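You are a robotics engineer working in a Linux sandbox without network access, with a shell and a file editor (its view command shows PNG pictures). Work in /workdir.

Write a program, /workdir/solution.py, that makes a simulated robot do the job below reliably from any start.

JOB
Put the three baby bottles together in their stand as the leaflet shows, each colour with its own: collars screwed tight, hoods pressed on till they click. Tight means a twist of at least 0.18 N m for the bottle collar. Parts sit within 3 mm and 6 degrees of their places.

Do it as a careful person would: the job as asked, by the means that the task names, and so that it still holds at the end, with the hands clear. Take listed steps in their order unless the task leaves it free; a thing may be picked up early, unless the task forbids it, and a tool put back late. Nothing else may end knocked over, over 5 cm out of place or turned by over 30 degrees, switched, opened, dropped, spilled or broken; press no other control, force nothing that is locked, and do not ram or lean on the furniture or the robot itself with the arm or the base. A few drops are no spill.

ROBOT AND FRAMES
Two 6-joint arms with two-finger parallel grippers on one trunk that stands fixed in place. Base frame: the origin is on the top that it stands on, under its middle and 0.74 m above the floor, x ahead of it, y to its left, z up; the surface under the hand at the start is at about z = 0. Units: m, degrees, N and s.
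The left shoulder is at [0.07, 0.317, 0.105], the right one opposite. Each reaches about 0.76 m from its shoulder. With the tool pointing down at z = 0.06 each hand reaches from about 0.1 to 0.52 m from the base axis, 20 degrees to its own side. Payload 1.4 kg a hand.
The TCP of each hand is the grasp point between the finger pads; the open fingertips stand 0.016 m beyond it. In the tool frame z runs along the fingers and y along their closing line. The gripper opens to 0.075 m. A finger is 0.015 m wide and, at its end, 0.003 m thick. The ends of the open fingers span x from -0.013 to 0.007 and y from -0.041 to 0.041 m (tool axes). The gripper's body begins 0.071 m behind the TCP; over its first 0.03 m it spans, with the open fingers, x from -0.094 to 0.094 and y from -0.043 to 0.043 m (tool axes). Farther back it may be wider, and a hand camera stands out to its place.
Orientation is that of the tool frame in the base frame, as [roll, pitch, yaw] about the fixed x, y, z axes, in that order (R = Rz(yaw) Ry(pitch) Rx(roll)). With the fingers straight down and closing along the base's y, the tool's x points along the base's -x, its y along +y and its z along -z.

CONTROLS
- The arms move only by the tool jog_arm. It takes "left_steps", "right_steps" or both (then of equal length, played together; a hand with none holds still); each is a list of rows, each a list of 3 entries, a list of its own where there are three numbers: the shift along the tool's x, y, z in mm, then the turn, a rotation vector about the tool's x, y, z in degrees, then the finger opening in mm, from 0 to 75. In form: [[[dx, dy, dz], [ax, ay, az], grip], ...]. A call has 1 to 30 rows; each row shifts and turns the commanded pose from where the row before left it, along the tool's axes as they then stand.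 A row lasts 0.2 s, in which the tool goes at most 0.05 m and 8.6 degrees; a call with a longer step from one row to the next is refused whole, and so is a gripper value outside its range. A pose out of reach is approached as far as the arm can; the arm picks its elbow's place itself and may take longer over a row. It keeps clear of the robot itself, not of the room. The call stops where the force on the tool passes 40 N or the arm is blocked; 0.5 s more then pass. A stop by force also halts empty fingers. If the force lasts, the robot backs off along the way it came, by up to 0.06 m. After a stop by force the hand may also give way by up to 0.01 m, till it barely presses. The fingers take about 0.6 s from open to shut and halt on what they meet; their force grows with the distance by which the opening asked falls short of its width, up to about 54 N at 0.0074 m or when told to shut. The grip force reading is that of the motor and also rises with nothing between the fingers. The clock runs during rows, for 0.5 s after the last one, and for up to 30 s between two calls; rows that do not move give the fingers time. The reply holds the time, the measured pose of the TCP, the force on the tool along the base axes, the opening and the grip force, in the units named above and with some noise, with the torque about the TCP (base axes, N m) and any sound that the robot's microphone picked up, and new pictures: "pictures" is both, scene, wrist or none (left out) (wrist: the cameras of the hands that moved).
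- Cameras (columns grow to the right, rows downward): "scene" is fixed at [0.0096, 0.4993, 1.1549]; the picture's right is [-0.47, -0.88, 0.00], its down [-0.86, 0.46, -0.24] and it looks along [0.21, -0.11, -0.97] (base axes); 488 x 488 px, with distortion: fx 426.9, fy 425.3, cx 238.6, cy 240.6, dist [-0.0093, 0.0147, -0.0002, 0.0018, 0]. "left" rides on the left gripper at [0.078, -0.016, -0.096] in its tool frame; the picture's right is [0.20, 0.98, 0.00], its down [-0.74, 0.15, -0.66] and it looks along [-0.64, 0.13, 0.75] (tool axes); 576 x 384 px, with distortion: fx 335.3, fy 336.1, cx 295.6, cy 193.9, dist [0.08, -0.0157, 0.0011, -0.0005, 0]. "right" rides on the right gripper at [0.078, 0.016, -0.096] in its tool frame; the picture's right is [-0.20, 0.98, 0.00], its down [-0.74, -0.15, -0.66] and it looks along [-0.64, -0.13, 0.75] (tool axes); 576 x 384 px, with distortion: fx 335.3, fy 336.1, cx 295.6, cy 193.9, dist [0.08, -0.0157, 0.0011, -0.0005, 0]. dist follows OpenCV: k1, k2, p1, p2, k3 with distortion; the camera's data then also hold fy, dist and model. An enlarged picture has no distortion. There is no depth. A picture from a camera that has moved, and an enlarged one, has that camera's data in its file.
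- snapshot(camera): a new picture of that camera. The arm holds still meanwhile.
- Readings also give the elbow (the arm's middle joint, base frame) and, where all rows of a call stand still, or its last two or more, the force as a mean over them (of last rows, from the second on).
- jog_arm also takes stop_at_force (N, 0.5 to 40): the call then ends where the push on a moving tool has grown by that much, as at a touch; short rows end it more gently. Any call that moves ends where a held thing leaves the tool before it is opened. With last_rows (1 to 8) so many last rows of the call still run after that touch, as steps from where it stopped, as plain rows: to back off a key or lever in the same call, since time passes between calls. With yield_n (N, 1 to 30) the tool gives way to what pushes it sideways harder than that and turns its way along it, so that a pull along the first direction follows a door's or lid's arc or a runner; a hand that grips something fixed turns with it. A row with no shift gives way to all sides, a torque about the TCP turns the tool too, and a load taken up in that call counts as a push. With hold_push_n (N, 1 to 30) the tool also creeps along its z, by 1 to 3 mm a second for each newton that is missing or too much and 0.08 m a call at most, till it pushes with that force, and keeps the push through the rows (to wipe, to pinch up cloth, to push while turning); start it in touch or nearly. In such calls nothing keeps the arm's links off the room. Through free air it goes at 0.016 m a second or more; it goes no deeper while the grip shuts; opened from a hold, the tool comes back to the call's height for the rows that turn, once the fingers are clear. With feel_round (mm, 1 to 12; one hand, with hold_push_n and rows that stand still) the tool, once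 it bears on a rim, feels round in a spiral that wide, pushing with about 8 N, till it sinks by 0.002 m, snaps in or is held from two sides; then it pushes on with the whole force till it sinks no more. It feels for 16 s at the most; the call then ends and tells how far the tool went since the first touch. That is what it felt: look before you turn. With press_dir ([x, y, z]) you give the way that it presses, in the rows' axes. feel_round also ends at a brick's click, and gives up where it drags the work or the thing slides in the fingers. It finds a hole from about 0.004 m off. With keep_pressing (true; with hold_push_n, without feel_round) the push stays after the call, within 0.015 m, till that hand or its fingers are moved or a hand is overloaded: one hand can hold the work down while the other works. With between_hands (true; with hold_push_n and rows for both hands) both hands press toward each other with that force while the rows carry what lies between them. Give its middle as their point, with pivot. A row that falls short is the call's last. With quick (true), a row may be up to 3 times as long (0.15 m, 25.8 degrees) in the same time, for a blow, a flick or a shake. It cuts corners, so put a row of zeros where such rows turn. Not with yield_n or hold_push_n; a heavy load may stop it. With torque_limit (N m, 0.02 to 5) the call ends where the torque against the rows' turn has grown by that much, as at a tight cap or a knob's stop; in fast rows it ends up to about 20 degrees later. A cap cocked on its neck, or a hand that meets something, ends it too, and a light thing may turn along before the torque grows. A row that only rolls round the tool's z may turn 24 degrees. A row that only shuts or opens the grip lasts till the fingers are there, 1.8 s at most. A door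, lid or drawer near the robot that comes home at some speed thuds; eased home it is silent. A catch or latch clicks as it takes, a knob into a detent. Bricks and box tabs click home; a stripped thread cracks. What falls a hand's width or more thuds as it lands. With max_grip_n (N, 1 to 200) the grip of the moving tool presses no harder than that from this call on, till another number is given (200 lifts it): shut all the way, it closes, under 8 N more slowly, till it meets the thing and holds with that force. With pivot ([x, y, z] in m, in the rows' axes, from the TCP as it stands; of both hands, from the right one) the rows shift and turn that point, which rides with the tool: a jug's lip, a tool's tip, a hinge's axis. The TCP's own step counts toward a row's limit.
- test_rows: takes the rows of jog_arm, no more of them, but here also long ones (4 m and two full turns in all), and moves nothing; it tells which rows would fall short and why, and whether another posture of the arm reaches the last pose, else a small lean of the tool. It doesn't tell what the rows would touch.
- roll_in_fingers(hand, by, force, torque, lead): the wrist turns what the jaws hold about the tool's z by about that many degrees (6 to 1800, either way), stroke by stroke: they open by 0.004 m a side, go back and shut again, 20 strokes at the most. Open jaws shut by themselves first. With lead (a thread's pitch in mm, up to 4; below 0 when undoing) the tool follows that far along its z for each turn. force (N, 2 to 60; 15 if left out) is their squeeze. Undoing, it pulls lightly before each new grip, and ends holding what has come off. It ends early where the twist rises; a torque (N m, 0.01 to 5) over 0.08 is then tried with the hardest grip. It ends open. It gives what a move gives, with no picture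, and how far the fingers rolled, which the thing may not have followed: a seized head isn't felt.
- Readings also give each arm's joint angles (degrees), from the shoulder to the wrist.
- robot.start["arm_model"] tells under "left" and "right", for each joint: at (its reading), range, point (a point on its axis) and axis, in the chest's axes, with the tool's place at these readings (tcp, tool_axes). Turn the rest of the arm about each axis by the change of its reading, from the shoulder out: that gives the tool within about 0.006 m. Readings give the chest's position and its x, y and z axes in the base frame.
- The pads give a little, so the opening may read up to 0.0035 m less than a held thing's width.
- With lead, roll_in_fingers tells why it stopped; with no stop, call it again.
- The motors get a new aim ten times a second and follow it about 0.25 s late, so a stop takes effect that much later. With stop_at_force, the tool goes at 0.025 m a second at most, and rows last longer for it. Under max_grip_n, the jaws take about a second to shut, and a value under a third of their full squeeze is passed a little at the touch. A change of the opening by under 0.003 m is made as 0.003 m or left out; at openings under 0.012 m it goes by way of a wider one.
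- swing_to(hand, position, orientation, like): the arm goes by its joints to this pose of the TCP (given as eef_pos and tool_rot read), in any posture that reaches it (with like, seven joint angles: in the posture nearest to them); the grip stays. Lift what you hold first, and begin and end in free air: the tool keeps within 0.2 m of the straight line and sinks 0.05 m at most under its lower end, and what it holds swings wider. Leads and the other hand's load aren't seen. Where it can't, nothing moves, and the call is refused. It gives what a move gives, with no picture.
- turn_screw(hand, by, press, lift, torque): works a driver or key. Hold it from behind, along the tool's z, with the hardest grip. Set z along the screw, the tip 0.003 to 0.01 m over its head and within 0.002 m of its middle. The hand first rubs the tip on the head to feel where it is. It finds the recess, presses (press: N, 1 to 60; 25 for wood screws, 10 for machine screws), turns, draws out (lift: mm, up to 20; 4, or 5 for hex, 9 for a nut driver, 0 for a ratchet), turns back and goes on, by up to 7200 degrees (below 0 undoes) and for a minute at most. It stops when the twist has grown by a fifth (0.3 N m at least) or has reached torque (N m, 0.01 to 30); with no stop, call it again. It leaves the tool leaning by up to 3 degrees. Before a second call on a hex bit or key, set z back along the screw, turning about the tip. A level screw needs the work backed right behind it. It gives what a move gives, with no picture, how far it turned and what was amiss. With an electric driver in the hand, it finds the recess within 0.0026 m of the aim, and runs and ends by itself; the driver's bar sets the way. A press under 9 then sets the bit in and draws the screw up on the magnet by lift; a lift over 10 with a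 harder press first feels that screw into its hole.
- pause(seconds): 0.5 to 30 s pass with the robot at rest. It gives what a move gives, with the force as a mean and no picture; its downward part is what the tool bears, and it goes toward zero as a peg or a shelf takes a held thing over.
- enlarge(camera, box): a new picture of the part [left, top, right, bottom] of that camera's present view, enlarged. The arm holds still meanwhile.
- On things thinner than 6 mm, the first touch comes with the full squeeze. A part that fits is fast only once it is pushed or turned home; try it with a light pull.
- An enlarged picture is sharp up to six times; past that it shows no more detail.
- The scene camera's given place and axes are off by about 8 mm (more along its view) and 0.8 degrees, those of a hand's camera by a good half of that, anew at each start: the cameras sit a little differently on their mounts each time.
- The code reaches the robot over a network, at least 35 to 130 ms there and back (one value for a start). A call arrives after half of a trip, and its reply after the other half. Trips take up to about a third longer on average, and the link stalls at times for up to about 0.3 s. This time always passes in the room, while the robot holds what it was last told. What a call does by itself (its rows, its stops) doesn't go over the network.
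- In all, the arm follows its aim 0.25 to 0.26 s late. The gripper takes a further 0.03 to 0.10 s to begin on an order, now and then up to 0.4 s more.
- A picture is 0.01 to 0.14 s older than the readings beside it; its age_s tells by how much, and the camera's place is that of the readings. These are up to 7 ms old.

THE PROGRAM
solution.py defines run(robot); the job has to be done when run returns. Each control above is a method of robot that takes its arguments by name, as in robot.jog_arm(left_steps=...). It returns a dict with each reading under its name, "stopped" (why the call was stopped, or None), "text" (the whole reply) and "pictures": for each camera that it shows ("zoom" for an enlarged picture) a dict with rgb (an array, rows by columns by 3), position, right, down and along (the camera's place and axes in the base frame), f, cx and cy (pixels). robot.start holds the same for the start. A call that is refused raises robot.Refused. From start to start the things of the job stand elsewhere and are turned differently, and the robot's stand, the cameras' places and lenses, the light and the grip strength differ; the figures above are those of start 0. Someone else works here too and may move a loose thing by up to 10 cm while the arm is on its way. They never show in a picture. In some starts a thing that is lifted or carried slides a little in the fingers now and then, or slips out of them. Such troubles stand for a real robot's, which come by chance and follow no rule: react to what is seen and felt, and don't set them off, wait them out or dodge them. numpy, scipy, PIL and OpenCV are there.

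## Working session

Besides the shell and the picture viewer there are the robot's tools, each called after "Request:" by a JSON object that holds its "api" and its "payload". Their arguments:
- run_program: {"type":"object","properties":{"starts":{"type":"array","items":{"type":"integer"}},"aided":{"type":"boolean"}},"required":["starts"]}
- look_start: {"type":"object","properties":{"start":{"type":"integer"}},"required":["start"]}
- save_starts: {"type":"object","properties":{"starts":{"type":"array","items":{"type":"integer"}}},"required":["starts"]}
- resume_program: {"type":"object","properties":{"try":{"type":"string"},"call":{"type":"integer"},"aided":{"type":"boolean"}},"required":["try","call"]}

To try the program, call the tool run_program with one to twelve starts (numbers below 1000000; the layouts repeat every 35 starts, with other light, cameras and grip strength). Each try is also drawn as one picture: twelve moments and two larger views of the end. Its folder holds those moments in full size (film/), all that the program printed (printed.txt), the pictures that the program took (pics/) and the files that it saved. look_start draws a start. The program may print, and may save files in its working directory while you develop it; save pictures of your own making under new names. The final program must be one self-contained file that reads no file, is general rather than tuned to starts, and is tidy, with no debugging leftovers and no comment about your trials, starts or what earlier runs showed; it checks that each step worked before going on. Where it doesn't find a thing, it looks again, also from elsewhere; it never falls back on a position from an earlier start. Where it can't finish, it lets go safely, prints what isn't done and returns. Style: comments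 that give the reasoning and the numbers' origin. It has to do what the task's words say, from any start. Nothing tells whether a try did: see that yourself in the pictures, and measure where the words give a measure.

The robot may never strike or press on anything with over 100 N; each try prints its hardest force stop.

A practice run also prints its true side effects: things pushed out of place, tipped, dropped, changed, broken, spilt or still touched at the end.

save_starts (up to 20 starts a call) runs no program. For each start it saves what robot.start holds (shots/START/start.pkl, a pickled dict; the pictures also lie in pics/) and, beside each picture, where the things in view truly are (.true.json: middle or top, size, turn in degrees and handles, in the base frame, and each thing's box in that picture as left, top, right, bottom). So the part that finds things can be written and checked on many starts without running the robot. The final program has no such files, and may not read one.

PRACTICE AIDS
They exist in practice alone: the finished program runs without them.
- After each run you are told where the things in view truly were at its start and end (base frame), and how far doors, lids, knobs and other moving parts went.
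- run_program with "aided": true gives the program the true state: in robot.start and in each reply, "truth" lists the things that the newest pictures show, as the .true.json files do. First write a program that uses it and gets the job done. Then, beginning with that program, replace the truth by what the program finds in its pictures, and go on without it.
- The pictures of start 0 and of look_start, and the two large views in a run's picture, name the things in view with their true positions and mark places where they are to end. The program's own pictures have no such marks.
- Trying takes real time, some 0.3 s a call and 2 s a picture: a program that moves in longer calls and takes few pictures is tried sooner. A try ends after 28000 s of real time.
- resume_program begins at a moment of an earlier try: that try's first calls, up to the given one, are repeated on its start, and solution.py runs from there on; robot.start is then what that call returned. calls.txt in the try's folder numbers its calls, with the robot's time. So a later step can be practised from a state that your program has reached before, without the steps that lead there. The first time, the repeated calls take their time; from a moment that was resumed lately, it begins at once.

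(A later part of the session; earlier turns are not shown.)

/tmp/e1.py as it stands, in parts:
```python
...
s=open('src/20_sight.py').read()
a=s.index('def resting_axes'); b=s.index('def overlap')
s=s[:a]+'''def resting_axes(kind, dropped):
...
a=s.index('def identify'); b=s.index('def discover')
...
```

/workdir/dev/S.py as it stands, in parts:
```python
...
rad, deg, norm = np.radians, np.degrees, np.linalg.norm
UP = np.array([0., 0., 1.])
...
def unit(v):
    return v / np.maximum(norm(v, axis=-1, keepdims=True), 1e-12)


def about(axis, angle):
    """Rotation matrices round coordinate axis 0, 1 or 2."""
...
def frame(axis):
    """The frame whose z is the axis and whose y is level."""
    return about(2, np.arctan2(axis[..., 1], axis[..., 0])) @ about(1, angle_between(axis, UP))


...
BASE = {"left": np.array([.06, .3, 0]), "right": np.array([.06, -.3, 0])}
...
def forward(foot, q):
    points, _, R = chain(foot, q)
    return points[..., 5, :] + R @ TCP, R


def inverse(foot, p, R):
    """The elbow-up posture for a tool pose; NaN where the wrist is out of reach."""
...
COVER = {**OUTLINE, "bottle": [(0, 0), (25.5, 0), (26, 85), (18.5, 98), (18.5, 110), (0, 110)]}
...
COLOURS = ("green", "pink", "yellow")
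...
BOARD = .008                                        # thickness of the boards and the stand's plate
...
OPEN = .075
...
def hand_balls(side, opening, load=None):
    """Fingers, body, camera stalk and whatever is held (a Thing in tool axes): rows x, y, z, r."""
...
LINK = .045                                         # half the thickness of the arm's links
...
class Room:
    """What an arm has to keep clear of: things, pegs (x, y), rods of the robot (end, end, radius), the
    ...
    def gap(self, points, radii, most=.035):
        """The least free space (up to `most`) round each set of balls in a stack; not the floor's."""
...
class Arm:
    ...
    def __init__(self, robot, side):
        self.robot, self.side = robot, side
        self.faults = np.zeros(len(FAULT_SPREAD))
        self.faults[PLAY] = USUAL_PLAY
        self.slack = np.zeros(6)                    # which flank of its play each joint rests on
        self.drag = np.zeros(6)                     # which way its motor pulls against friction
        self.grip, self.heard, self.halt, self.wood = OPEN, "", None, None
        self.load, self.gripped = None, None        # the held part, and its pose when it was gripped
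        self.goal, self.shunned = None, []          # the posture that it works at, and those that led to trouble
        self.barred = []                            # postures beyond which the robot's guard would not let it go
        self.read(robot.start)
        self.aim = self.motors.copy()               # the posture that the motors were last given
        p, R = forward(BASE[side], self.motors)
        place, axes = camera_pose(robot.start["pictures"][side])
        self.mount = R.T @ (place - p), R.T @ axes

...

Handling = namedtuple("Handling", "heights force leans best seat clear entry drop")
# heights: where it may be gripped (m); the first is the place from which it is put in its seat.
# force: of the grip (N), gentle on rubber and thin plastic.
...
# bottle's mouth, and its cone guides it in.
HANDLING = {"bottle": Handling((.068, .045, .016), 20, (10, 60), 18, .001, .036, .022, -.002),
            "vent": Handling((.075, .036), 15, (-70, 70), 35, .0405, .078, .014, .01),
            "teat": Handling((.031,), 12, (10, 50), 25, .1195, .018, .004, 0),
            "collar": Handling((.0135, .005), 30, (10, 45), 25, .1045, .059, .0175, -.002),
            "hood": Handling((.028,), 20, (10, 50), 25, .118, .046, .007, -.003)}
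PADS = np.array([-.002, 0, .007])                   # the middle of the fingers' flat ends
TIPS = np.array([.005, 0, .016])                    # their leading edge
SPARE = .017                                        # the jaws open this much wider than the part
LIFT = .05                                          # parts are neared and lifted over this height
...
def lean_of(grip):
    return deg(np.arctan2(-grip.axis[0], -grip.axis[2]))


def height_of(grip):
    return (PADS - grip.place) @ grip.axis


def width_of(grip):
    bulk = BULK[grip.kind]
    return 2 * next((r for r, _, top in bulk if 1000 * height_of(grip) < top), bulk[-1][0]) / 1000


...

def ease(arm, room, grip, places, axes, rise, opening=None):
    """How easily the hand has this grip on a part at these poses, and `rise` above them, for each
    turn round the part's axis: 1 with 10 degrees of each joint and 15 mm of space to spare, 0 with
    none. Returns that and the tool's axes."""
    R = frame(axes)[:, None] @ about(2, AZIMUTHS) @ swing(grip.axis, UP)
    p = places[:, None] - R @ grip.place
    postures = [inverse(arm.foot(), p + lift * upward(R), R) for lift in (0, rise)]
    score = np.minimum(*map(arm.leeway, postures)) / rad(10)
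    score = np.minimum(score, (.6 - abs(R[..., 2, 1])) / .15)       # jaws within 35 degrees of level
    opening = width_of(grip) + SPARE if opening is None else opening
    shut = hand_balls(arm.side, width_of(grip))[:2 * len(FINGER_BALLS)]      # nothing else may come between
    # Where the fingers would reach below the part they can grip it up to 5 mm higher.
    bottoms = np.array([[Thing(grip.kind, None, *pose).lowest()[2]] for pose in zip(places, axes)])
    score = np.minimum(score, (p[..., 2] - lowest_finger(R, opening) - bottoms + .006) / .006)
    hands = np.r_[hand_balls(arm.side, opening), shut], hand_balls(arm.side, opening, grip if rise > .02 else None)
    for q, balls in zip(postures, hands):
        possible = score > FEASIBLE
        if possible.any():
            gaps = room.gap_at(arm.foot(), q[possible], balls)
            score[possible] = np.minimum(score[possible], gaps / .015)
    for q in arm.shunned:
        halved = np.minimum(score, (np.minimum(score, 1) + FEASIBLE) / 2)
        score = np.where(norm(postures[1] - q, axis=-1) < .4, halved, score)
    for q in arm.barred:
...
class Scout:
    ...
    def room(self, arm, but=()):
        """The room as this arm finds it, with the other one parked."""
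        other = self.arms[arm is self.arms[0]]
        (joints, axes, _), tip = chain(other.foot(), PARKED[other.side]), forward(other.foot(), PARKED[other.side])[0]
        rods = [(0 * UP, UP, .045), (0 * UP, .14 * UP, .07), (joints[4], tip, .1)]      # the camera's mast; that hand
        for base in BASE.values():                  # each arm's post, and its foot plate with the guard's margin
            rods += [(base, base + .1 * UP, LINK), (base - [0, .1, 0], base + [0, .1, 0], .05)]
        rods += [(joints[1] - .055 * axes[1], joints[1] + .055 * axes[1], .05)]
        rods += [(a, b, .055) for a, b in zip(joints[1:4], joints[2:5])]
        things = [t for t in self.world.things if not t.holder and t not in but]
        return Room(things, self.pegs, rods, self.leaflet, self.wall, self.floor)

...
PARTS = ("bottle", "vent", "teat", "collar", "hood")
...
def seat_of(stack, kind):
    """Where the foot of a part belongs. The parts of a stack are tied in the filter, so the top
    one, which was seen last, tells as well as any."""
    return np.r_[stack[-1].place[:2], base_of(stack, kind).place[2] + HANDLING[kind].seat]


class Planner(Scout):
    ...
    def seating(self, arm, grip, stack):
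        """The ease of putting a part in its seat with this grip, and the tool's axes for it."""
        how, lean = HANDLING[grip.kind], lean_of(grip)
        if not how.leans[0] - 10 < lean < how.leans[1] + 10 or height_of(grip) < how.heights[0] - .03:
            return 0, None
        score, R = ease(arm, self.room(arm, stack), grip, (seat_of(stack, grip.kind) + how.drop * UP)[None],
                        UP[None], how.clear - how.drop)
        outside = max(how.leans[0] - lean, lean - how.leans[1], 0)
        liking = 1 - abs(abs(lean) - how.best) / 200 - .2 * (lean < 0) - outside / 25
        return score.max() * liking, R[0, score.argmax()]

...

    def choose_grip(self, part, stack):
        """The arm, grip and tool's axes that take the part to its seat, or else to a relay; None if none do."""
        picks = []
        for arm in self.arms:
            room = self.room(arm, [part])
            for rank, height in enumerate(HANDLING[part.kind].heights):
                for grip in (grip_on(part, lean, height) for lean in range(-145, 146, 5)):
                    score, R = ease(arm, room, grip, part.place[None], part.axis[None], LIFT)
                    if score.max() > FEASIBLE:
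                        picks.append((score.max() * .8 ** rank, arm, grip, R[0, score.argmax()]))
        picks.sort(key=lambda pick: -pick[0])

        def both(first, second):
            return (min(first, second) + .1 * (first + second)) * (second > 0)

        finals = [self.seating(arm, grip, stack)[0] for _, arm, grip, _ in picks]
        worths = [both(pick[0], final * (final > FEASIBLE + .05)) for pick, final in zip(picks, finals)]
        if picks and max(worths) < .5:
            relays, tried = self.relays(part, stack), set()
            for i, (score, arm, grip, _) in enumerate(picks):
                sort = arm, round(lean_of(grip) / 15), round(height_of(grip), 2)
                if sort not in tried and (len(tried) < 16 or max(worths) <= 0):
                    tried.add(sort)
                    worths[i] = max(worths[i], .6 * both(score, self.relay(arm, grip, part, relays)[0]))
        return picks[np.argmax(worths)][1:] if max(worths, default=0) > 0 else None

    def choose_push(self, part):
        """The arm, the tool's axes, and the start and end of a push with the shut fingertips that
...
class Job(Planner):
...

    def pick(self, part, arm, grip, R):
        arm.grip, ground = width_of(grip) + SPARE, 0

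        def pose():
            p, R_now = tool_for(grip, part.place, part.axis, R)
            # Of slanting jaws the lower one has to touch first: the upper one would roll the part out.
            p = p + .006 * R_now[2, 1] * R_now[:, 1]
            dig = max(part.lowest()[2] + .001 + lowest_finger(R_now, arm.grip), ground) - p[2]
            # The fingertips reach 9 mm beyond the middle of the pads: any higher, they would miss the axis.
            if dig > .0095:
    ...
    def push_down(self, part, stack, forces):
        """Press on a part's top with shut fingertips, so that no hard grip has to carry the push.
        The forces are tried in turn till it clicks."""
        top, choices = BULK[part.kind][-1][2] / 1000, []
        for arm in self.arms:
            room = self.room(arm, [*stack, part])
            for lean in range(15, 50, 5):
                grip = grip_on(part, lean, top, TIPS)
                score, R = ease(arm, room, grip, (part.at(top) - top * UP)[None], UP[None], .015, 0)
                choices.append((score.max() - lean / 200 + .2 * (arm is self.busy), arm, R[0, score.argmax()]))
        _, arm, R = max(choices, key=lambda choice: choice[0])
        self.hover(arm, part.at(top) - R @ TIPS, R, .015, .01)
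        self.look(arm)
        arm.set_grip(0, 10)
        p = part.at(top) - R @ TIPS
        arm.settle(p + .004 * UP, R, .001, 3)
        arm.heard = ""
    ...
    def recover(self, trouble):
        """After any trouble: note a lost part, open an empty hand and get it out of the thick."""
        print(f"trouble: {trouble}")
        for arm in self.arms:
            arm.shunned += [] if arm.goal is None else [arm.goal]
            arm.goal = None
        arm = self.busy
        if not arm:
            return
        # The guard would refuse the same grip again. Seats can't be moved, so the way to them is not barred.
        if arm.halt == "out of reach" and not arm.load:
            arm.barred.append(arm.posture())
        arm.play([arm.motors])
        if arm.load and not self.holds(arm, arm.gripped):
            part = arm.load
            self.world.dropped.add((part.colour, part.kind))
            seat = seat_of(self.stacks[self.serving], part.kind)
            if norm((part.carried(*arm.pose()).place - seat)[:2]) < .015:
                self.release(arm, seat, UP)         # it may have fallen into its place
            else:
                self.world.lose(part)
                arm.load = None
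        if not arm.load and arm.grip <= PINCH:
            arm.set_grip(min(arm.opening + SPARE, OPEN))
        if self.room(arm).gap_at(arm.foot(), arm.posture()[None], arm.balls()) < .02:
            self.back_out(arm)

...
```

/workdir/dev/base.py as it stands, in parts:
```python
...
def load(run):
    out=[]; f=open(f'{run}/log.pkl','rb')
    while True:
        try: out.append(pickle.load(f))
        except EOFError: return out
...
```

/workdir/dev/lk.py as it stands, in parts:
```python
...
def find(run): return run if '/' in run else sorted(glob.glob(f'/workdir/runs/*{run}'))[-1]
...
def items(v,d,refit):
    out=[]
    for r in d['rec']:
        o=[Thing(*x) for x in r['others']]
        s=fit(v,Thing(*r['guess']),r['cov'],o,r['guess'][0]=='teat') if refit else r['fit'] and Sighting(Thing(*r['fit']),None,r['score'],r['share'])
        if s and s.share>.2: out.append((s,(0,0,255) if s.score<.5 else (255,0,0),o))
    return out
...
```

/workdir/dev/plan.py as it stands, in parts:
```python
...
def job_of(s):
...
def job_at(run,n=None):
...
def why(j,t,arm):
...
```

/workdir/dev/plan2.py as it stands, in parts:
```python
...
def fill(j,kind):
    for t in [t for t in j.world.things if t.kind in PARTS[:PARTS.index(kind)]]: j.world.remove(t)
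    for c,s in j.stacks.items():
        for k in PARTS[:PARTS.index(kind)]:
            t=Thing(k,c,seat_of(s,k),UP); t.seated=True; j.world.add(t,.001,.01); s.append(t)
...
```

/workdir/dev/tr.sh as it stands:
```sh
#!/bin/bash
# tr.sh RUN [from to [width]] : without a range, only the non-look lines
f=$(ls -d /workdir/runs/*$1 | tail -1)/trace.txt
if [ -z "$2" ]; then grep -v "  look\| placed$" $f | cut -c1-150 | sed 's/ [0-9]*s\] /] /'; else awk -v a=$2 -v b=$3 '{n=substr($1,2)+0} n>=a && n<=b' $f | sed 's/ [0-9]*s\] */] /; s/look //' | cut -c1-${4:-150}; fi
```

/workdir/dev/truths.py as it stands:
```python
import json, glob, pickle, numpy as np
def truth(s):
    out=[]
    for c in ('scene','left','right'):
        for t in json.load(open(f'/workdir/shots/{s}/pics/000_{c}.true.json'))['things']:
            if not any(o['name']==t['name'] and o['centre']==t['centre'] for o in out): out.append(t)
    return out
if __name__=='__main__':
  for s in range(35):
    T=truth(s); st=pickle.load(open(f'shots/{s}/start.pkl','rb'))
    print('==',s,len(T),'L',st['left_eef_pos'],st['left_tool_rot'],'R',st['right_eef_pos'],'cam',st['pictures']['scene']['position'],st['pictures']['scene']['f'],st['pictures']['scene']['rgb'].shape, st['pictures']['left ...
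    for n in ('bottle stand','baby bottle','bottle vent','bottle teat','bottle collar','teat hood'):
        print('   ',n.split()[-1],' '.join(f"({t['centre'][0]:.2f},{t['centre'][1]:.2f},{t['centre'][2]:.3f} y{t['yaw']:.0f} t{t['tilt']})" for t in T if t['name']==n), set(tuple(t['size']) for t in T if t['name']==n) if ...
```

```bash
cd /workdir; cat > /tmp/h.py <<'EOF'
import sys; sys.path.insert(0,'/workdir/dev')
from plan import *
j=job_at('040_start3',1189)
t=[t for t in j.world.things if str(t)=='pink hood'][0]; print(t.place,t.axis,[s[0].place for s in j.stacks.values()])
S.HANDLING['hood']=HANDLING['hood']._replace(heights=(.028,.018,.010,.006))
for arm in j.arms[:1]: why(j,t,arm)
EOF
python3 /tmp/h.py; cat dev/plan2.py dev/plan3.py; python3 dev/lk.py 040_start3 1189 1192 1195 -n 3
```

```text
[0.313 0.259 0.035] [-0.17   0.985  0.019] [array([0.446, 0.293, 0.008]), array([0.36 , 0.313, 0.009]), array([0.274, 0.334, 0.01 ])]
left 0.028 score lean leeway gaps dig level q [  -0.4 -125.    17.5   -6.    -6.    10.8    0.2  -33.1   16.6  120.6   63.3  -31.9   38.1]
left 0.028 score lean leeway gaps dig level q [  -0.4 -135.    11.6   -5.8   -6.    -3.1    0.2  -35.1   25.9  115.7   70.1  -36.6   30.3]
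left 0.028 score lean leeway gaps dig level q [  -0.4 -130.    14.6   -5.9   -6.     5.5    0.2  -34.2   21.2  118.2   66.5  -34.4   34.3]
left 0.018 score lean leeway gaps dig level q [  -0.2 -110.    17.5   -2.4   -2.7   16.5    0.   -26.6   10.8  118.7   63.4  -16.8   51.7]
left 0.018 score lean leeway gaps dig level q [  -0.2 -135.     5.8   -1.7   -2.7    5.2    0.   -34.3   30.2  109.3   76.4  -31.1   35.6]
left 0.018 score lean leeway gaps dig level q [  -0.2 -140.     3.    -2.1   -2.7   -3.5    0.   -35.3   34.4  107.3   79.5  -33.3   32.1]
left 0.01 score lean leeway gaps dig level q [  -0.2 -110.    17.     0.9   -2.7   16.4    0.   -27.9   11.9  117.4   63.9  -16.5   50.4]
left 0.01 score lean leeway gaps dig level q [  -0.2 -135.     4.8    1.9   -2.7    5.     0.   -35.4   31.4  107.5   77.5  -30.5   34.6]
left 0.01 score lean leeway gaps dig level q [  -0.2 -120.    12.6    0.4   -2.7   16.5    0.   -31.5   19.3  113.6   68.8  -22.8   44.3]
left 0.006 score lean leeway gaps dig level q [  -0.2 -135.     4.3    4.1   -2.7    4.9    0.   -35.9   31.9  106.6   78.   -30.2   34.1]
left 0.006 score lean leeway gaps dig level q [  -0.2 -120.    12.2    3.6   -2.7   16.4    0.   -32.1   19.9  112.8   69.2  -22.6   43.7]
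left 0.006 score lean leeway gaps dig level q [  -0.2 -115.    14.6    3.8   -2.7   16.3    0.   -30.4   16.1  114.8   66.6  -19.6   46.7]
"plans for dropped parts: how many picks till seated"
import sys; sys.path.insert(0,'/workdir/dev')
from plan import *
def fill(j,kind):
    for t in [t for t in j.world.things if t.kind in PARTS[:PARTS.index(kind)]]: j.world.remove(t)
    for c,s in j.stacks.items():
        for k in PARTS[:PARTS.index(kind)]:
            t=Thing(k,c,seat_of(s,k),UP); t.seated=True; j.world.add(t,.001,.01); s.append(t)
def chain_of(j,t,stack):
    out=[]
    for i in range(6):
        try: arm,grip,R=j.choose_grip(t,stack)
        except (Trouble,TypeError): return out+['NOGRIP']
        sc=j.seating(arm,grip,stack)[0]; out.append(f'{arm.side[0]}{lean_of(grip):.0f}h{1000*height_of(grip):.0f}')
        if sc>=FEASIBLE: return out+[f'seat{sc:.1f}']
        w,place,axis,R=j.relay(arm,grip,t,j.relays(t,stack))
        if w<=0: return out+['NOPLACE']
        out.append(f'>{deg(np.arccos(axis[2])):.0f}'); t.place,t.axis=place.copy(),axis.copy()
        if axis[2]>.5: t.place[2],t.axis=0,UP
    return out+['LOOP']
if __name__=='__main__':
  kind,tilt=sys.argv[1],float(sys.argv[2]); rng=np.random.default_rng(1)
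  for s in map(int,sys.argv[3:]):
    j=job_of(s); fill(j,kind); t=[t for t in j.world.things if t.kind==kind][0]; stack=j.stacks[t.colour]
    while True:
        p=np.r_[rng.uniform(.15,.48),stack[0].place[1]+rng.uniform(-.35,.35),0]
        if min(norm((o.middle()-p)[:2]) for o in j.world.things if o is not t)>.075 and min(norm(p-b) for b in BASE.values())>.14: break
    t.axis=about(2,rng.uniform(0,6.3))@about(1,rad(tilt))@UP; t.place=p; t.place=p-t.lowest()[2]*UP; t0=time.time()
    print(s,p[:2],t.axis,*chain_of(j,t,stack),f'{time.time()-t0:.0f}s',flush=True)
"plans for all parts of all true layouts"
import sys; sys.path.insert(0,'/workdir/dev')
from plan2 import *
from multiprocessing import Pool
def one(s):
    out={}
    for kind in PARTS:
        for i,c in enumerate(COLOURS):
            j=job_of(s); fill(j,kind); ts=[t for t in j.world.things if t.kind==kind and not t.seated]
            if len(ts)<=i: continue
            try: out[s,kind,i]=chain_of(j,ts[i],j.stacks[c])
            except Trouble as e: out[s,kind,i]=[str(e)]
            if kind=='hood':
                try: a,g,az=j.choose_stroke(j.stacks[c]); out[s,'screw',i]=[f'seat{deg(az[0]-az[2])/100:.1f}']
                except Trouble: out[s,'screw',i]=['NOROOM']
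    return out
if __name__=='__main__':
    with Pool(2) as P: O={k:v for o in P.map(one,range(35),1) for k,v in o.items()}
    pickle.dump(O,open(f'/tmp/plan3_{sys.argv[1]}.pkl','wb'))
    old=pickle.load(open(f'/tmp/plan3_{sys.argv[2]}.pkl','rb')) if sys.argv[2:] else {}
    bad=lambda v: not v[-1].startswith('seat') or float(v[-1][4:])<.45 or len(v)>4
    print(len(O),'relays',sum(len(v)>2 for v in O.values()))
    for k,v in O.items():
        if bad(v) or k in old and bad(old[k]): print(k,*v,'   was' if old else '',*old.get(k,[]))
```

View /workdir/v/a.png

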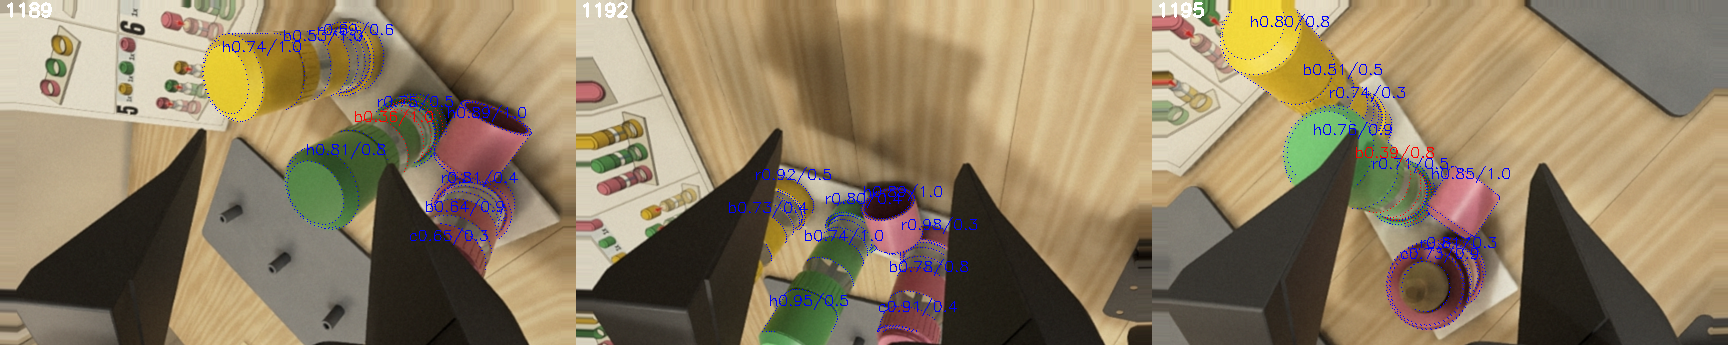

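```bash
cd /workdir; python3 - <<'EOF'
import sys; sys.path.insert(0,'dev')
from truths import truth
print([t for t in truth(3) if 'stand' in t['name']])
EOF
cat > dev/plan4.py <<'EOF'
"parts that have fallen against the stand: is there a grip or a push?"
import sys; sys.path.insert(0,'/workdir/dev')
from plan2 import *
from multiprocessing import Pool
def skin(t):
    o=np.array(COVER[t.kind])/1000; o=np.concatenate([np.linspace(a,b,int(norm(b-a)/.003)+2) for a,b in zip(o,o[1:])]); a=np.linspace(0,6.28,24)
    P=np.concatenate([np.c_[r*np.cos(a),r*np.sin(a),h+0*a] for r,h in o]); return t.place+P@frame(t.axis).T
def case(s,kind,seed):
    rng=np.random.default_rng([s,seed,PARTS.index(kind)]); j=job_of(s); fill(j,kind); ts=[t for t in j.world.things if t.kind==kind and not t.seated]
    i=rng.integers(3); t=ts[i]; stack=j.stacks[COLOURS[i]]; t.colour=t.colour if kind in('vent','teat') else COLOURS[i]
    for k in range(3):
        if k!=i and rng.random()<.5:
            o=ts[k]; st=j.stacks[COLOURS[k]]; o.place,o.axis,o.seated=seat_of(st,kind),UP,True; st.append(o)
    rings=np.array([st[0].place for st in j.stacks.values()]); u=unit(rings[2]-rings[0]); v=np.cross(UP,u)
    fixed=Room([o for o in j.world.things if o.seated],[],[],(9,0,0),-9,0); loose=Room([o for o in j.world.things if not o.seated and o is not t]+[stack[0]],[],[],(9,0,0),-9,0)
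    tilt=rng.choice({'bottle':[90],'vent':[78],'teat':[113,113,0],'collar':[0,180,90],'hood':[0,180,90,90]}[kind])
    for _ in range(3000):
        t.axis=about(2,rng.uniform(0,6.3))@about(1,rad(tilt))@UP; t.place=0*UP; t.place=stack[0].place*[1,1,0]+np.r_[rng.uniform(-.08,.08,2),0]-t.at(HALF[kind])*[1,1,0]
        P=skin(t); on=(abs((P-rings[1])@u)<.14)&(abs((P-rings[1])@v)<.04); dz=(BOARD*on-P[:,2]).max(); t.place[2]+=dz; P[:,2]+=dz
        if 0<fixed.gap(P,0)<.006 and loose.gap(P,0)>0: return j,t,stack,tilt,(t.at(HALF[kind])-rings[1])@np.c_[u,v]
    return None
def one(a):
    c=case(*a)
    if not c: return a,None
    j,t,stack,tilt,at=c; out=[]; t0=time.process_time()
    for i in range(4):
        try: g=j.choose_grip(t,stack)
        except Trouble: g=None
        if g: out.append(f'grip{g[0].side[0]}{lean_of(g[1]):.0f}h{1000*height_of(g[1]):.0f}'); break
        for k in range(3):
            try: arm,R,a0,a1=j.choose_push(t)[:4]; break
            except Trouble: arm=None
        if not arm: out.append('NONE'); break
        out.append('push'); t.place=t.place+.035*unit((a1-a0)*[1,1,0])
    else: out.append('LOOP')
    return a,(int(tilt),at.round(3),out,round(time.process_time()-t0))
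if __name__=='__main__':
    kinds=sys.argv[2].split(',') if sys.argv[2:] else PARTS
    with Pool(2) as P: O=P.map(one,[(s,k,0) for s in range(35) for k in kinds],1)
    pickle.dump(O,open(f'/tmp/plan4_{sys.argv[1]}.pkl','wb'))
    for k in kinds:
        R=[(a,r) for a,r in O if a[1]==k and r]; print(k,len(R),dict(Counter(' '.join(x[:4] for x in r[2]) for a,r in R)),'cpu',max(r[3] for a,r in R))
        print('    ',*[f'{a[0]}:{r[0]}{r[1]}' for a,r in R if r[2][-1] in('NONE','LOOP')])
EOF
time python3 dev/plan4.py old
```

```text
[{'name': 'bottle stand', 'centre': [0.36, 0.314, 0.016], 'size': [0.27, 0.09, 0.031], 'yaw': -13.0, 'tilt': 0, 'foot_top_z': [0.0, 0.031], 'box': [218, 264, 271, 293]}]multiprocessing.pool.RemoteTraceback: 
"""
Traceback (most recent call last):
  File "/workdir/dev/plan4.py", line 23, in one
    c=case(*a)
  File "/workdir/dev/plan4.py", line 13, in case
    o=ts[k]; st=j.stacks[COLOURS[k]]; o.place,o.axis,o.seated=seat_of(st,kind),UP,True; st.append(o)
      ~~^^^
IndexError: list index out of range
"""

The above exception was the direct cause of the following exception:

Traceback (most recent call last):
  File "/workdir/dev/plan4.py", line 39, in <module>
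    with Pool(2) as P: O=P.map(one,[(s,k,0) for s in range(35) for k in kinds],1)
                         ~~~~~^^^^^^^^^^^^^^^^^^^^^^^^^^^^^^^^^^^^^^^^^^^^^^^^^^^
IndexError: list index out of range

real	2m33.570s
user	4m56.260s
sys	0m5.202s
```

```bash
cd /workdir; sed -i 's/    i=rng.integers(3); t=ts\[i\]/    if len(ts)<3: return None\n    i=rng.integers(3); t=ts[i]/; s/<\.14)&(abs((P-rings\[1\])@v)<\.04)/<.135)\&(abs((P-rings[1])@v)<.045)/' dev/plan4.py; time python3 dev/plan4.py old
```

```text
bottle 33 {'grip': 30, 'NONE': 1, 'push grip': 1, 'push NONE': 1} cpu 3
     5:90[0.131 0.076] 13:90[ 0.133 -0.063]
vent 30 {'push grip': 3, 'grip': 25, 'NONE': 2} cpu 4
     6:78[ 0.074 -0.035] 9:78[ 0.022 -0.034]
teat 28 {'push grip': 4, 'NONE': 5, 'grip': 9, 'push push push grip': 3, 'push push grip': 4, 'push push push push LOOP': 2, 'push NONE': 1} cpu 7
     2:113[0.052 0.029] 3:113[0.039 0.041] 9:113[-0.03  -0.035] 10:113[-0.046  0.035] 16:113[ 0.149 -0.023] 19:113[ 0.088 -0.052] 31:113[ 0.035 -0.026] 32:113[ 0.005 -0.045]
collar 31 {'grip': 19, 'NONE': 6, 'push grip': 6} cpu 9
     1:0[ 0.147 -0.014] 4:90[-0.035  0.03 ] 5:0[0.122 0.052] 16:0[ 0.043 -0.04 ] 28:90[-0.034 -0.031] 31:0[-0.05  -0.041]
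hood 32 {'NONE': 6, 'grip': 19, 'push grip': 7} cpu 4
     0:90[-0.028 -0.05 ] 11:90[-0.047  0.044] 14:0[0.126 0.044] 15:90[0.041 0.041] 26:180[ 0.047 -0.039] 32:180[ 0.031 -0.05 ]
real	2m32.298s
user	4m53.224s
sys	0m5.741s
```

```bash
cd /workdir; dev/tr.sh 040_start2 | grep -B2 -A30 "DROP collar" | cut -c1-220 | head -50; cat src/10_kin.py | head -40
```

```text
# ------------------------------------------------------------------------------ kinematics
# Lengths and ranges are those of robot.start["arm_model"], with the angles counted so that
# both arms are alike: R = Rz(q0) Ry(q1 + q2 + q3) Rx(q4) Rz(q5).

BASE = {"left": np.array([.06, .3, 0]), "right": np.array([.06, -.3, 0])}
SHOULDER_OUT, SHOULDER_UP = .02, .105
UPPER_ARM, FOREARM, FOREARM_BEND, WRIST = .264, .25226, rad(13.76), .074
TCP = np.array([.044, 0, .1663])                    # from the wrist point, in tool axes
LOWEST = {"left": rad([-173, -88, 2, -88, -88, -118]), "right": rad([-148, -88, 2, -88, -88, -118])}
HIGHEST = {"left": rad([148, 118, 175, 88, 88, 118]), "right": rad([173, 118, 175, 88, 88, 118])}


def chain(foot, q):
    """A point on each joint's axis, the six axes and the tool's axes, for any stack of postures."""
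    q = np.asarray(q)
    heading = about(2, q[..., 0])
    pitch = q[..., 1] + q[..., 2] + q[..., 3]
    points = [foot + 0 * q[..., :3], foot + heading @ [SHOULDER_OUT, 0, SHOULDER_UP]]
    for length, lean in ((UPPER_ARM, q[..., 1]), (FOREARM, q[..., 1] + q[..., 2] - FOREARM_BEND),
                         (WRIST, pitch)):
        points.append(points[-1] + length * (heading @ about(1, lean))[..., 2])
    wrist = heading @ about(1, pitch)
    R = wrist @ about(0, q[..., 4]) @ about(2, q[..., 5])
    axes = [heading[..., 2]] + 3 * [heading[..., 1]] + [wrist[..., 0], R[..., 2]]
    return np.stack(points + points[-1:], -2), np.stack(axes, -2), R


def forward(foot, q):
    points, _, R = chain(foot, q)
    return points[..., 5, :] + R @ TCP, R


def inverse(foot, p, R):
    """The elbow-up posture for a tool pose; NaN where the wrist is out of reach."""
    w = p - R @ TCP - foot
    heading = np.arctan2(w[..., 1], w[..., 0])
    M = about(2, -heading) @ R
    pitch = np.arctan2(M[..., 0, 2], M[..., 2, 2]) % (2 * np.pi)
```

```bash
cd /workdir; dev/tr.sh 040_start2 | grep -A32 "dropped collar" | cut -c1-200 | head -44; cat /tmp/cp.py
```

```text
[472] trouble: dropped collar on purpose
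[475] back_out [0.07 0.14 0.07]
[476] back_out [0.07 0.14 0.12]
[479] grip yellow collar [ 0.31 -0.23  0.02] axis [ 0.02 -0.2   0.98] right lean 40 h 14 q [ 25.   3. 126.  54.  28. 102.] 0.3s
[488] put yellow collar lean 42 open 0.0508 q [52. 35. 67. 36.  1.  1.]
[500] let_go off [ 1.1  -0.31  0.33] F [-0.6 -0.7  0.5] 
[503] sits True [ 0.16 -0.15  0.8 ] tilt 0.9
[508] grip pink collar [0.05 0.16 0.02] axis [ 0.02 -0.    1.  ] left lean 5 h 14 q [-92. -23. 145.  54.  -2. -38.] 7.1s
[512] trouble: the left arm was stopped in row 2 (left hand): the force on the tool passed its limit at 48 N (the readings are from after the sto
[513] back_out [0.05 0.17 0.08]
[514] back_out [0.05 0.17 0.12]
[516] grip pink collar [0.05 0.16 0.02] axis [0.02 0.   1.  ] left lean -15 h 14 q [-79.  -4. 137.  60.  10. -32.] 6.5s
[521] trouble: the left arm was stopped in row 2 (left hand): the force on the tool passed its limit at 49 N (the readings are from after the sto
[522] back_out [0.04 0.17 0.07]
[523] back_out [0.04 0.17 0.12]
[525] grip pink collar [0.05 0.16 0.02] axis [0.03 0.   1.  ] left lean 10 h 13 q [-96. -28. 147.  52.  -4. -33.] 7.6s
[532] trouble: the left arm was out of reach
[533] back_out [0.05 0.16 0.03]
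[534] back_out [0.05 0.17 0.08]
[536] grip pink collar [0.05 0.16 0.02] axis [0.02 0.01 1.  ] left lean -35 h 14 q [-73.  16. 128.  69.  16. -22.] 4.7s
[539] trouble: the left arm was out of reach
[540] back_out [0.05 0.16 0.08]
[542] back_out [0.06 0.15 0.13]
[544] grip pink collar [0.05 0.16 0.02] axis [0.02 0.01 1.  ] right lean 45 h 14 q [ 82.  25. 106.  17. -35. -41.] 3.3s
[549] trouble: the right arm was out of reach
[550] back_out [0.05 0.16 0.07]
[551] back_out [0.05 0.16 0.12]
[555] grip pink collar [0.05 0.16 0.02] axis [0.02 0.   1.  ] left lean -15 h 14 q [-81.  -3. 136.  60.   9. -29.] 3.6s
[560] trouble: the left arm was stopped in row 2 (left hand): the arm was blocked (hand on the robot's body); the commanded pose is now the meas
[561] back_out [0.05 0.17 0.07]
[562] back_out [0.05 0.17 0.12]
[564] grip pink collar [0.05 0.16 0.02] axis [0.02 0.   1.  ] left lean -15 h 14 q [-80.  -4. 136.  60.   9. -30.] 2.5s
[569] trouble: the left arm was stopped in row 2 (left hand): the arm was blocked (hand on the robot's body); the commanded pose is now the meas
import sys,glob,os,json
import numpy as np
sys.path.insert(0,'/workdir/dev')
import S
d=f'/workdir/runs/{sys.argv[1]}'; a,b=int(sys.argv[2]),int(sys.argv[3])
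fs=sorted([f for f in glob.glob(d+'/pics/*.json') if 'scene' not in f],key=lambda f:int(os.path.basename(f).split('_')[0]))
for f in fs:
    n=int(os.path.basename(f).split('_')[0]); side='left' if 'left' in f else 'right'
    if not a<=n<=b: continue
    c=json.load(open(f)); Rc=np.array([c['right'],c['down'],c['along']]).T
    s=1 if side=='left' else -1
    M=np.array([[.2*s,.98,0],[-.74,.15*s,-.66],[-.64,.13*s,.75]]).T
    U,_,V=np.linalg.svd(Rc@M.T); R=U@V; p=np.array(c['position'])-R@[.078,-.016*s,-.096]
    q=S.inverse(S.BASE[side],p,R)
    print(n,side,p.round(3),np.degrees(q).round(0))
```

```bash
cd /workdir; python3 dev/lk.py 040_start2 508 510 516 518 555 557 -n 3; sed -n 510,514p runs/040_start2/calls.txt; python3 - <<'EOF'
import sys; sys.path.insert(0,'dev')
from lk import *
L=load(find('040_start2'))
for n in (510,511,512,520,521,559,560,568,569):
    d=L[n][3]
    if 'left_eef_pos' in d: print(n,L[n][1],np.array(d['left_eef_pos']),d['left_tool_rot'],d['left_ft_force'],d['left_ft_torque'],d['left_opening'],(d['stopped'] or '')[:200])
EOF
```

```text
510 935.4 s snapshot
511 936.9 s jog_arm
512 937.9 s jog_arm
513 939.1 s jog_arm
514 940.9 s jog_arm
511 jog_arm [0.036 0.158 0.072] [-179.0, 6.6, 124.4] [-2.0, -4.4, 36.0] [0.93, -0.94, 0.01] 0.0686 
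512 jog_arm [0.036 0.156 0.075] [-178.3, 7.1, 124.7] [-1.1, -2.5, 17.1] [0.45, -0.46, -0.04] 0.0686 stopped in row 2 (left hand): the force on the tool passed its limit at 48 N (the readings are from after the stop) (hand on the robot's body); the commanded pose is now the measured one
520 jog_arm [0.038 0.157 0.067] [-178.3, -13.8, 132.8] [4.2, -8.6, 28.0] [0.71, -0.75, -0.3] 0.0686 
521 jog_arm [0.037 0.156 0.067] [-178.0, -13.8, 132.8] [2.9, -6.8, 18.1] [0.41, -0.47, -0.26] 0.0686 stopped in row 2 (left hand): the force on the tool passed its limit at 49 N (the readings are from after the stop) (hand on the robot's body); the commanded pose is now the measured one
559 jog_arm [0.038 0.157 0.067] [-178.6, -14.2, 127.4] [2.3, -7.7, 24.2] [0.56, -0.65, -0.3] 0.0686 
560 jog_arm [0.037 0.158 0.066] [-178.5, -14.5, 127.4] [1.3, -7.9, 17.8] [0.39, -0.48, -0.3] 0.0686 stopped in row 2 (left hand): the arm was blocked (hand on the robot's body); the commanded pose is now the measured one
568 jog_arm [0.038 0.157 0.066] [-178.2, -13.8, 128.6] [2.2, -9.5, 23.8] [0.57, -0.6, -0.28] 0.0686 
569 jog_arm [0.037 0.157 0.067] [-177.9, -13.8, 128.7] [2.5, -7.9, 18.6] [0.39, -0.49, -0.26] 0.0686 stopped in row 2 (left hand): the arm was blocked (hand on the robot's body); the commanded pose is now the measured one
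```

View /workdir/v/a.png

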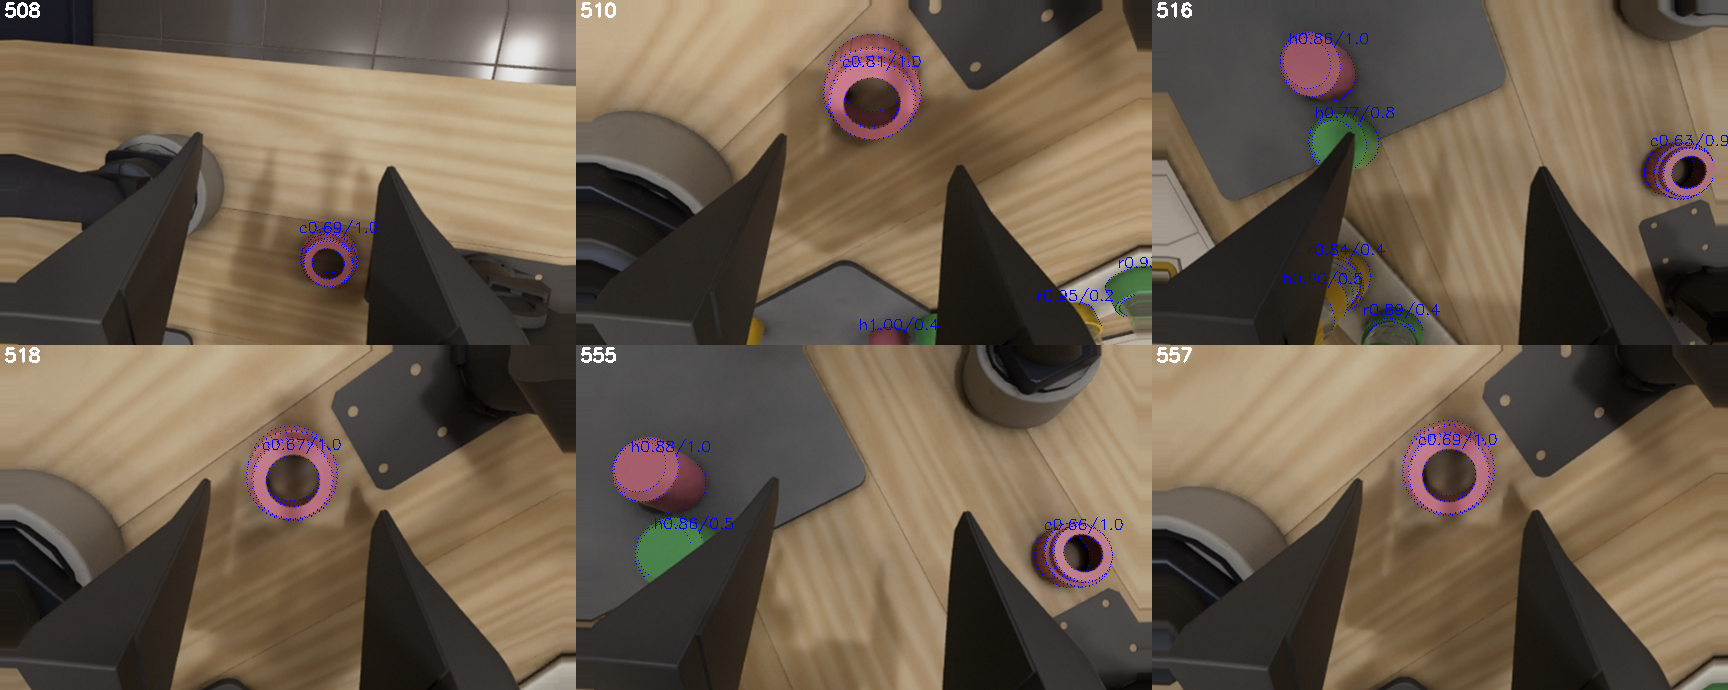

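```bash
cd /workdir; cat > /tmp/cap.py <<'EOF'
import sys; sys.path.insert(0,'/workdir/dev')
from lk import *
def dist(side,q,op,L):
    p,R=forward(BASE[side],q); b=hand_balls(side,op); P=p+b[:,:3]@R.T; best=(9,)
    for s,base in BASE.items():
        v=P-base; v[:,1]=np.maximum(abs(v[:,1])-L,0); d=norm(v,axis=1)-b[:,3]; i=d.argmin(); best=min(best,(d[i],tuple((P[i]-base).round(3))))
    return best
rows=[]
for run in sorted(glob.glob('runs/039*')+glob.glob('runs/040*')):
    if run.endswith('start4'): continue
    L=load(run); seen=set()
    for n,name,k,d in L:
        if name!='jog_arm': continue
        side='left' if 'left_steps' in k else 'right'
        q=inverse(BASE[side],np.array(d[side+'_eef_pos']),Rotation.from_euler('xyz',rad(d[side+'_tool_rot'])).as_matrix())
        if np.isnan(q).any(): continue
        what='body' if "robot's body" in (d['stopped'] or '') else 'reach' if 'out of reach' in d['text'] else 'ok'
        x=dist(side,q,d[side+'_opening'],.1)
        if x[0]<(.07 if what=='ok' else .1): rows.append((what,round(1000*x[0]),np.array(x[1]),round(1000*dist(side,q,d[side+'_opening'],.07)[0]),run[5:],n))
for r in sorted(rows,key=lambda r:(r[0],r[1]))[:75]: print(*r)
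EOF
python3 /tmp/cap.py
```

```text
body 53 [ 0.    -0.118  0.051] 67 040_start2 521
body 53 [ 0.    -0.114  0.053] 67 040_start2 560
body 53 [-0.001 -0.114  0.053] 67 040_start2 569
body 54 [ 0.003 -0.117  0.053] 68 040_start2 578
body 54 [ 0.002 -0.118  0.053] 68 040_start2 587
body 61 [ 0.004 -0.122  0.059] 77 040_start2 512
ok 20 [0.008 0.114 0.014] 46 040_start26 385
ok 32 [ 0.017 -0.122  0.018] 56 040_start31 530
ok 32 [ 0.016 -0.122  0.019] 56 040_start31 531
ok 33 [ 0.016 -0.119  0.024] 56 040_start31 527
ok 33 [ 0.02  -0.121  0.019] 56 040_start31 528
ok 35 [ 0.025 -0.118  0.019] 56 040_start31 532
ok 35 [ 0.025 -0.118  0.019] 56 040_start31 533
ok 37 [ 0.009 -0.136  0.012] 66 040_start2 529
ok 37 [ 0.007 -0.136  0.012] 66 040_start2 531
ok 37 [ 0.006 -0.136  0.011] 65 040_start2 533
ok 40 [0.029 0.12  0.023] 60 040_start3 865
ok 40 [ 0.005 -0.133  0.025] 67 040_start31 412
ok 42 [ 0.019 -0.135  0.018] 68 040_start2 595
ok 42 [0.03  0.113 0.029] 58 040_start28 560
ok 42 [0.031 0.112 0.028] 58 040_start28 562
ok 42 [ 0.005 -0.134  0.026] 68 040_start31 410
ok 44 [0.03  0.12  0.027] 63 040_start3 863
ok 45 [0.002 0.139 0.024] 72 040_start30 481
ok 46 [0.039 0.117 0.022] 63 040_start3 866
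ok 46 [0.039 0.117 0.022] 63 040_start3 867
ok 48 [0.045 0.12  0.006] 66 040_start26 427
ok 48 [0.045 0.12  0.006] 66 040_start26 429
ok 48 [0.032 0.136 0.014] 69 040_start26 865
ok 49 [0.033 0.137 0.015] 70 040_start26 867
ok 49 [0.041 0.106 0.029] 60 040_start28 563
ok 49 [0.041 0.106 0.029] 60 040_start28 564
ok 49 [ 0.004 -0.144  0.026] 76 040_start31 415
ok 49 [ 0.004 -0.144  0.026] 76 040_start31 416
ok 50 [ 0.004 -0.144  0.026] 77 040_start31 413
ok 51 [ 0.004 -0.145  0.026] 78 040_start31 414
ok 52 [ 0.    -0.114  0.052] 67 040_start2 568
ok 53 [ 0.002 -0.117  0.052] 67 040_start2 520
ok 53 [ 0.    -0.118  0.052] 67 040_start2 522
ok 53 [ 0.    -0.114  0.053] 67 040_start2 561
ok 53 [ 0.002 -0.118  0.052] 67 040_start2 570
ok 53 [ 0.001 -0.114  0.053] 67 040_start2 577
ok 53 [-0.    -0.114  0.052] 67 040_start2 586
ok 53 [0.005 0.148 0.024] 81 040_start30 483
ok 53 [0.005 0.149 0.024] 81 040_start30 484
ok 54 [ 0.002 -0.118  0.053] 69 040_start2 519
ok 54 [ 0.001 -0.115  0.053] 68 040_start2 559
ok 54 [ 0.003 -0.117  0.053] 68 040_start2 579
ok 54 [ 0.002 -0.118  0.053] 68 040_start2 588
ok 54 [ 0.036 -0.129  0.031] 75 040_start26 352
ok 55 [ 0.001 -0.115  0.054] 69 040_start2 558
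ok 55 [ 0.    -0.116  0.054] 70 040_start2 567
ok 55 [ 0.001 -0.115  0.054] 69 040_start2 576
ok 55 [ 0.001 -0.115  0.054] 69 040_start2 585
ok 55 [ 0.039 -0.131  0.027] 75 040_start26 354
ok 55 [0.046 0.119 0.028] 71 040_start26 417
ok 56 [ 0.038 -0.13   0.03 ] 76 040_start26 355
ok 56 [ 0.029 -0.137  0.033] 79 040_start26 356
ok 56 [ 0.029 -0.137  0.033] 79 040_start26 357
ok 56 [0.05  0.127 0.005] 74 040_start26 430
ok 56 [0.05  0.127 0.005] 74 040_start26 431
ok 56 [ 0.03  -0.142  0.025] 79 040_start48 337
ok 57 [0.053 0.114 0.022] 69 040_start33 293
ok 57 [0.056 0.092 0.015] 61 040_start34 796
ok 57 [0.056 0.092 0.015] 61 040_start34 797
ok 58 [ 0.023 -0.13   0.053] 76 040_start2 403
ok 58 [ 0.004 -0.12   0.056] 74 040_start2 511
ok 58 [0.038 0.144 0.014] 79 040_start26 868
ok 58 [0.038 0.144 0.014] 79 040_start26 869
ok 58 [0.057 0.083 0.016] 59 040_start34 794
ok 59 [ 0.008 -0.131  0.051] 79 040_start2 528
ok 59 [ 0.004 -0.121  0.057] 75 040_start2 540
ok 59 [ 0.052 -0.119  0.044] 72 040_start3 615
ok 59 [0.057 0.052 0.02 ] 59 040_start34 322
ok 59 [ 0.031 -0.146  0.024] 82 040_start48 335
```

```bash
cd /workdir; cat > /tmp/e2.py <<'EOF'
import sys; sys.path.insert(0,'dev'); from ed import *
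sub('50','''        for base in BASE.values():                  # each arm's post, and its foot plate with the guard's margin
            rods += [(base, base + .1 * UP, LINK), (base - [0, .1, 0], base + [0, .1, 0], .05)]''',
'''        for base in BASE.values():                  # each arm's post, and its foot plate with the guard's margin
            rods += [(base, base + .1 * UP, LINK), (base - [0, .125, 0], base + [0, .125, 0], .052)]''')
sub('60','''        # The guard would refuse the same grip again. Seats can't be moved, so the way to them is not barred.
        if arm.halt == "out of reach" and not arm.load:''','''        # The same grip would be stopped again. Seats can't be moved, so the way to them is not barred.
        if arm.halt and not arm.load:''')
sub('45','''# postures beyond which the robot's guard would not let it go''','''# postures at which its guard or a collision has stopped it''')
sub('47','''Handling = namedtuple("Handling", "heights force leans best seat clear entry drop")
# heights: where it may be gripped (m); the first is the place from which it is put in its seat.''',
'''Handling = namedtuple("Handling", "heights lowest force leans best seat clear entry drop")
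# heights: where it may be gripped (m), best first. Gripped below `lowest`, it can't be put in its seat.''')
sub('47','''Handling((.068, .045, .016), 20,''','''Handling((.068, .045, .016), .038, 20,''')
sub('47','''Handling((.075, .036), 15,''','''Handling((.075, .036, .012), .06, 15,''')
sub('47','''Handling((.031,), 12,''','''Handling((.031,), 0, 12,''')
sub('47','''Handling((.0135, .005), 30,''','''Handling((.0135, .005), 0, 30,''')
sub('47','''Handling((.028,), 20,''','''Handling((.028, .038, .007), .018, 20,''')
sub('60','''height_of(grip) < how.heights[0] - .03:''','''height_of(grip) < how.lowest:''')
sub('47','''SPARE = .017                                        # the jaws open this much wider than the part''',
'''SPARE, SNUG = .017, .009                            # the jaws open this much wider than the part; in a nook, this''')
sub('47','''def ease(arm, room, grip, places, axes, rise, opening=None):''','''def ease(arm, room, grip, places, axes, rise, spare=SPARE):''')
sub('47','''    opening = width_of(grip) + SPARE if opening is None else opening
''','''    opening = np.clip(width_of(grip) + spare, 0, OPEN)
''')
sub('47','''    hands = np.r_[hand_balls(arm.side, opening), shut], hand_balls(arm.side, opening, grip if rise > .02 else None)
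    for q, balls in zip(postures, hands):''','''    hand = hand_balls(arm.side, opening)
    for q, balls in zip(postures, (np.r_[hand, shut], hand)):''')
sub('60','''UP[None], .015, 0)''','''UP[None], .015, -OPEN)''')
sub('60','''        """The arm, grip and tool's axes that take the part to its seat, or else to a relay; None if none do."""
        picks = []''','''        """The arm, grip, tool's axes and spare opening that take the part to its seat, or else to a
        relay; None if none do."""
        picks = []''')
sub('60','''    def choose_grip(self, part, stack):''','''    def choose_grip(self, part, stack, spare=SPARE):''')
sub('60','''score, R = ease(arm, room, grip, part.place[None], part.axis[None], LIFT)
''','''score, R = ease(arm, room, grip, part.place[None], part.axis[None], LIFT, spare)
''')
sub('60','''        return picks[np.argmax(worths)][1:] if max(worths, default=0) > 0 else None
''','''        if max(worths, default=0) > 0:
            return *picks[np.argmax(worths)][1:], spare
        return self.choose_grip(part, stack, SNUG) if spare > SNUG else None
''')
sub('60','''    def pick(self, part, arm, grip, R):
        arm.grip, ground = width_of(grip) + SPARE, 0''','''    def pick(self, part, arm, grip, R, spare):
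        arm.grip, ground = width_of(grip) + spare, 0''')
EOF
python3 /tmp/e2.py; grep -n "OPEN)" src/60_job.py; grep -n "choose_grip" dev/*.py | grep -v "^dev/S.py"
```

```text
151:                free = ease(arm, room, grip, places, np.array([UP, UP]), 0, OPEN)[0].min(0) > .35
152:                way_in = ease(arm, room, grip, places[:1], UP[None], LIFT, OPEN)[0][0]
453:            arm.set_grip(OPEN)
469:                score, R = ease(arm, room, grip, (part.at(top) - top * UP)[None], UP[None], .015, -OPEN)
488:        arm.set_grip(OPEN)
524:            arm.set_grip(min(arm.opening + SPARE, OPEN))
dev/plan2.py:12:        try: arm,grip,R=j.choose_grip(t,stack)
dev/plan4.py:28:        try: g=j.choose_grip(t,stack)
dev/wrap.py:65:    trace('choose_grip',cg)
```

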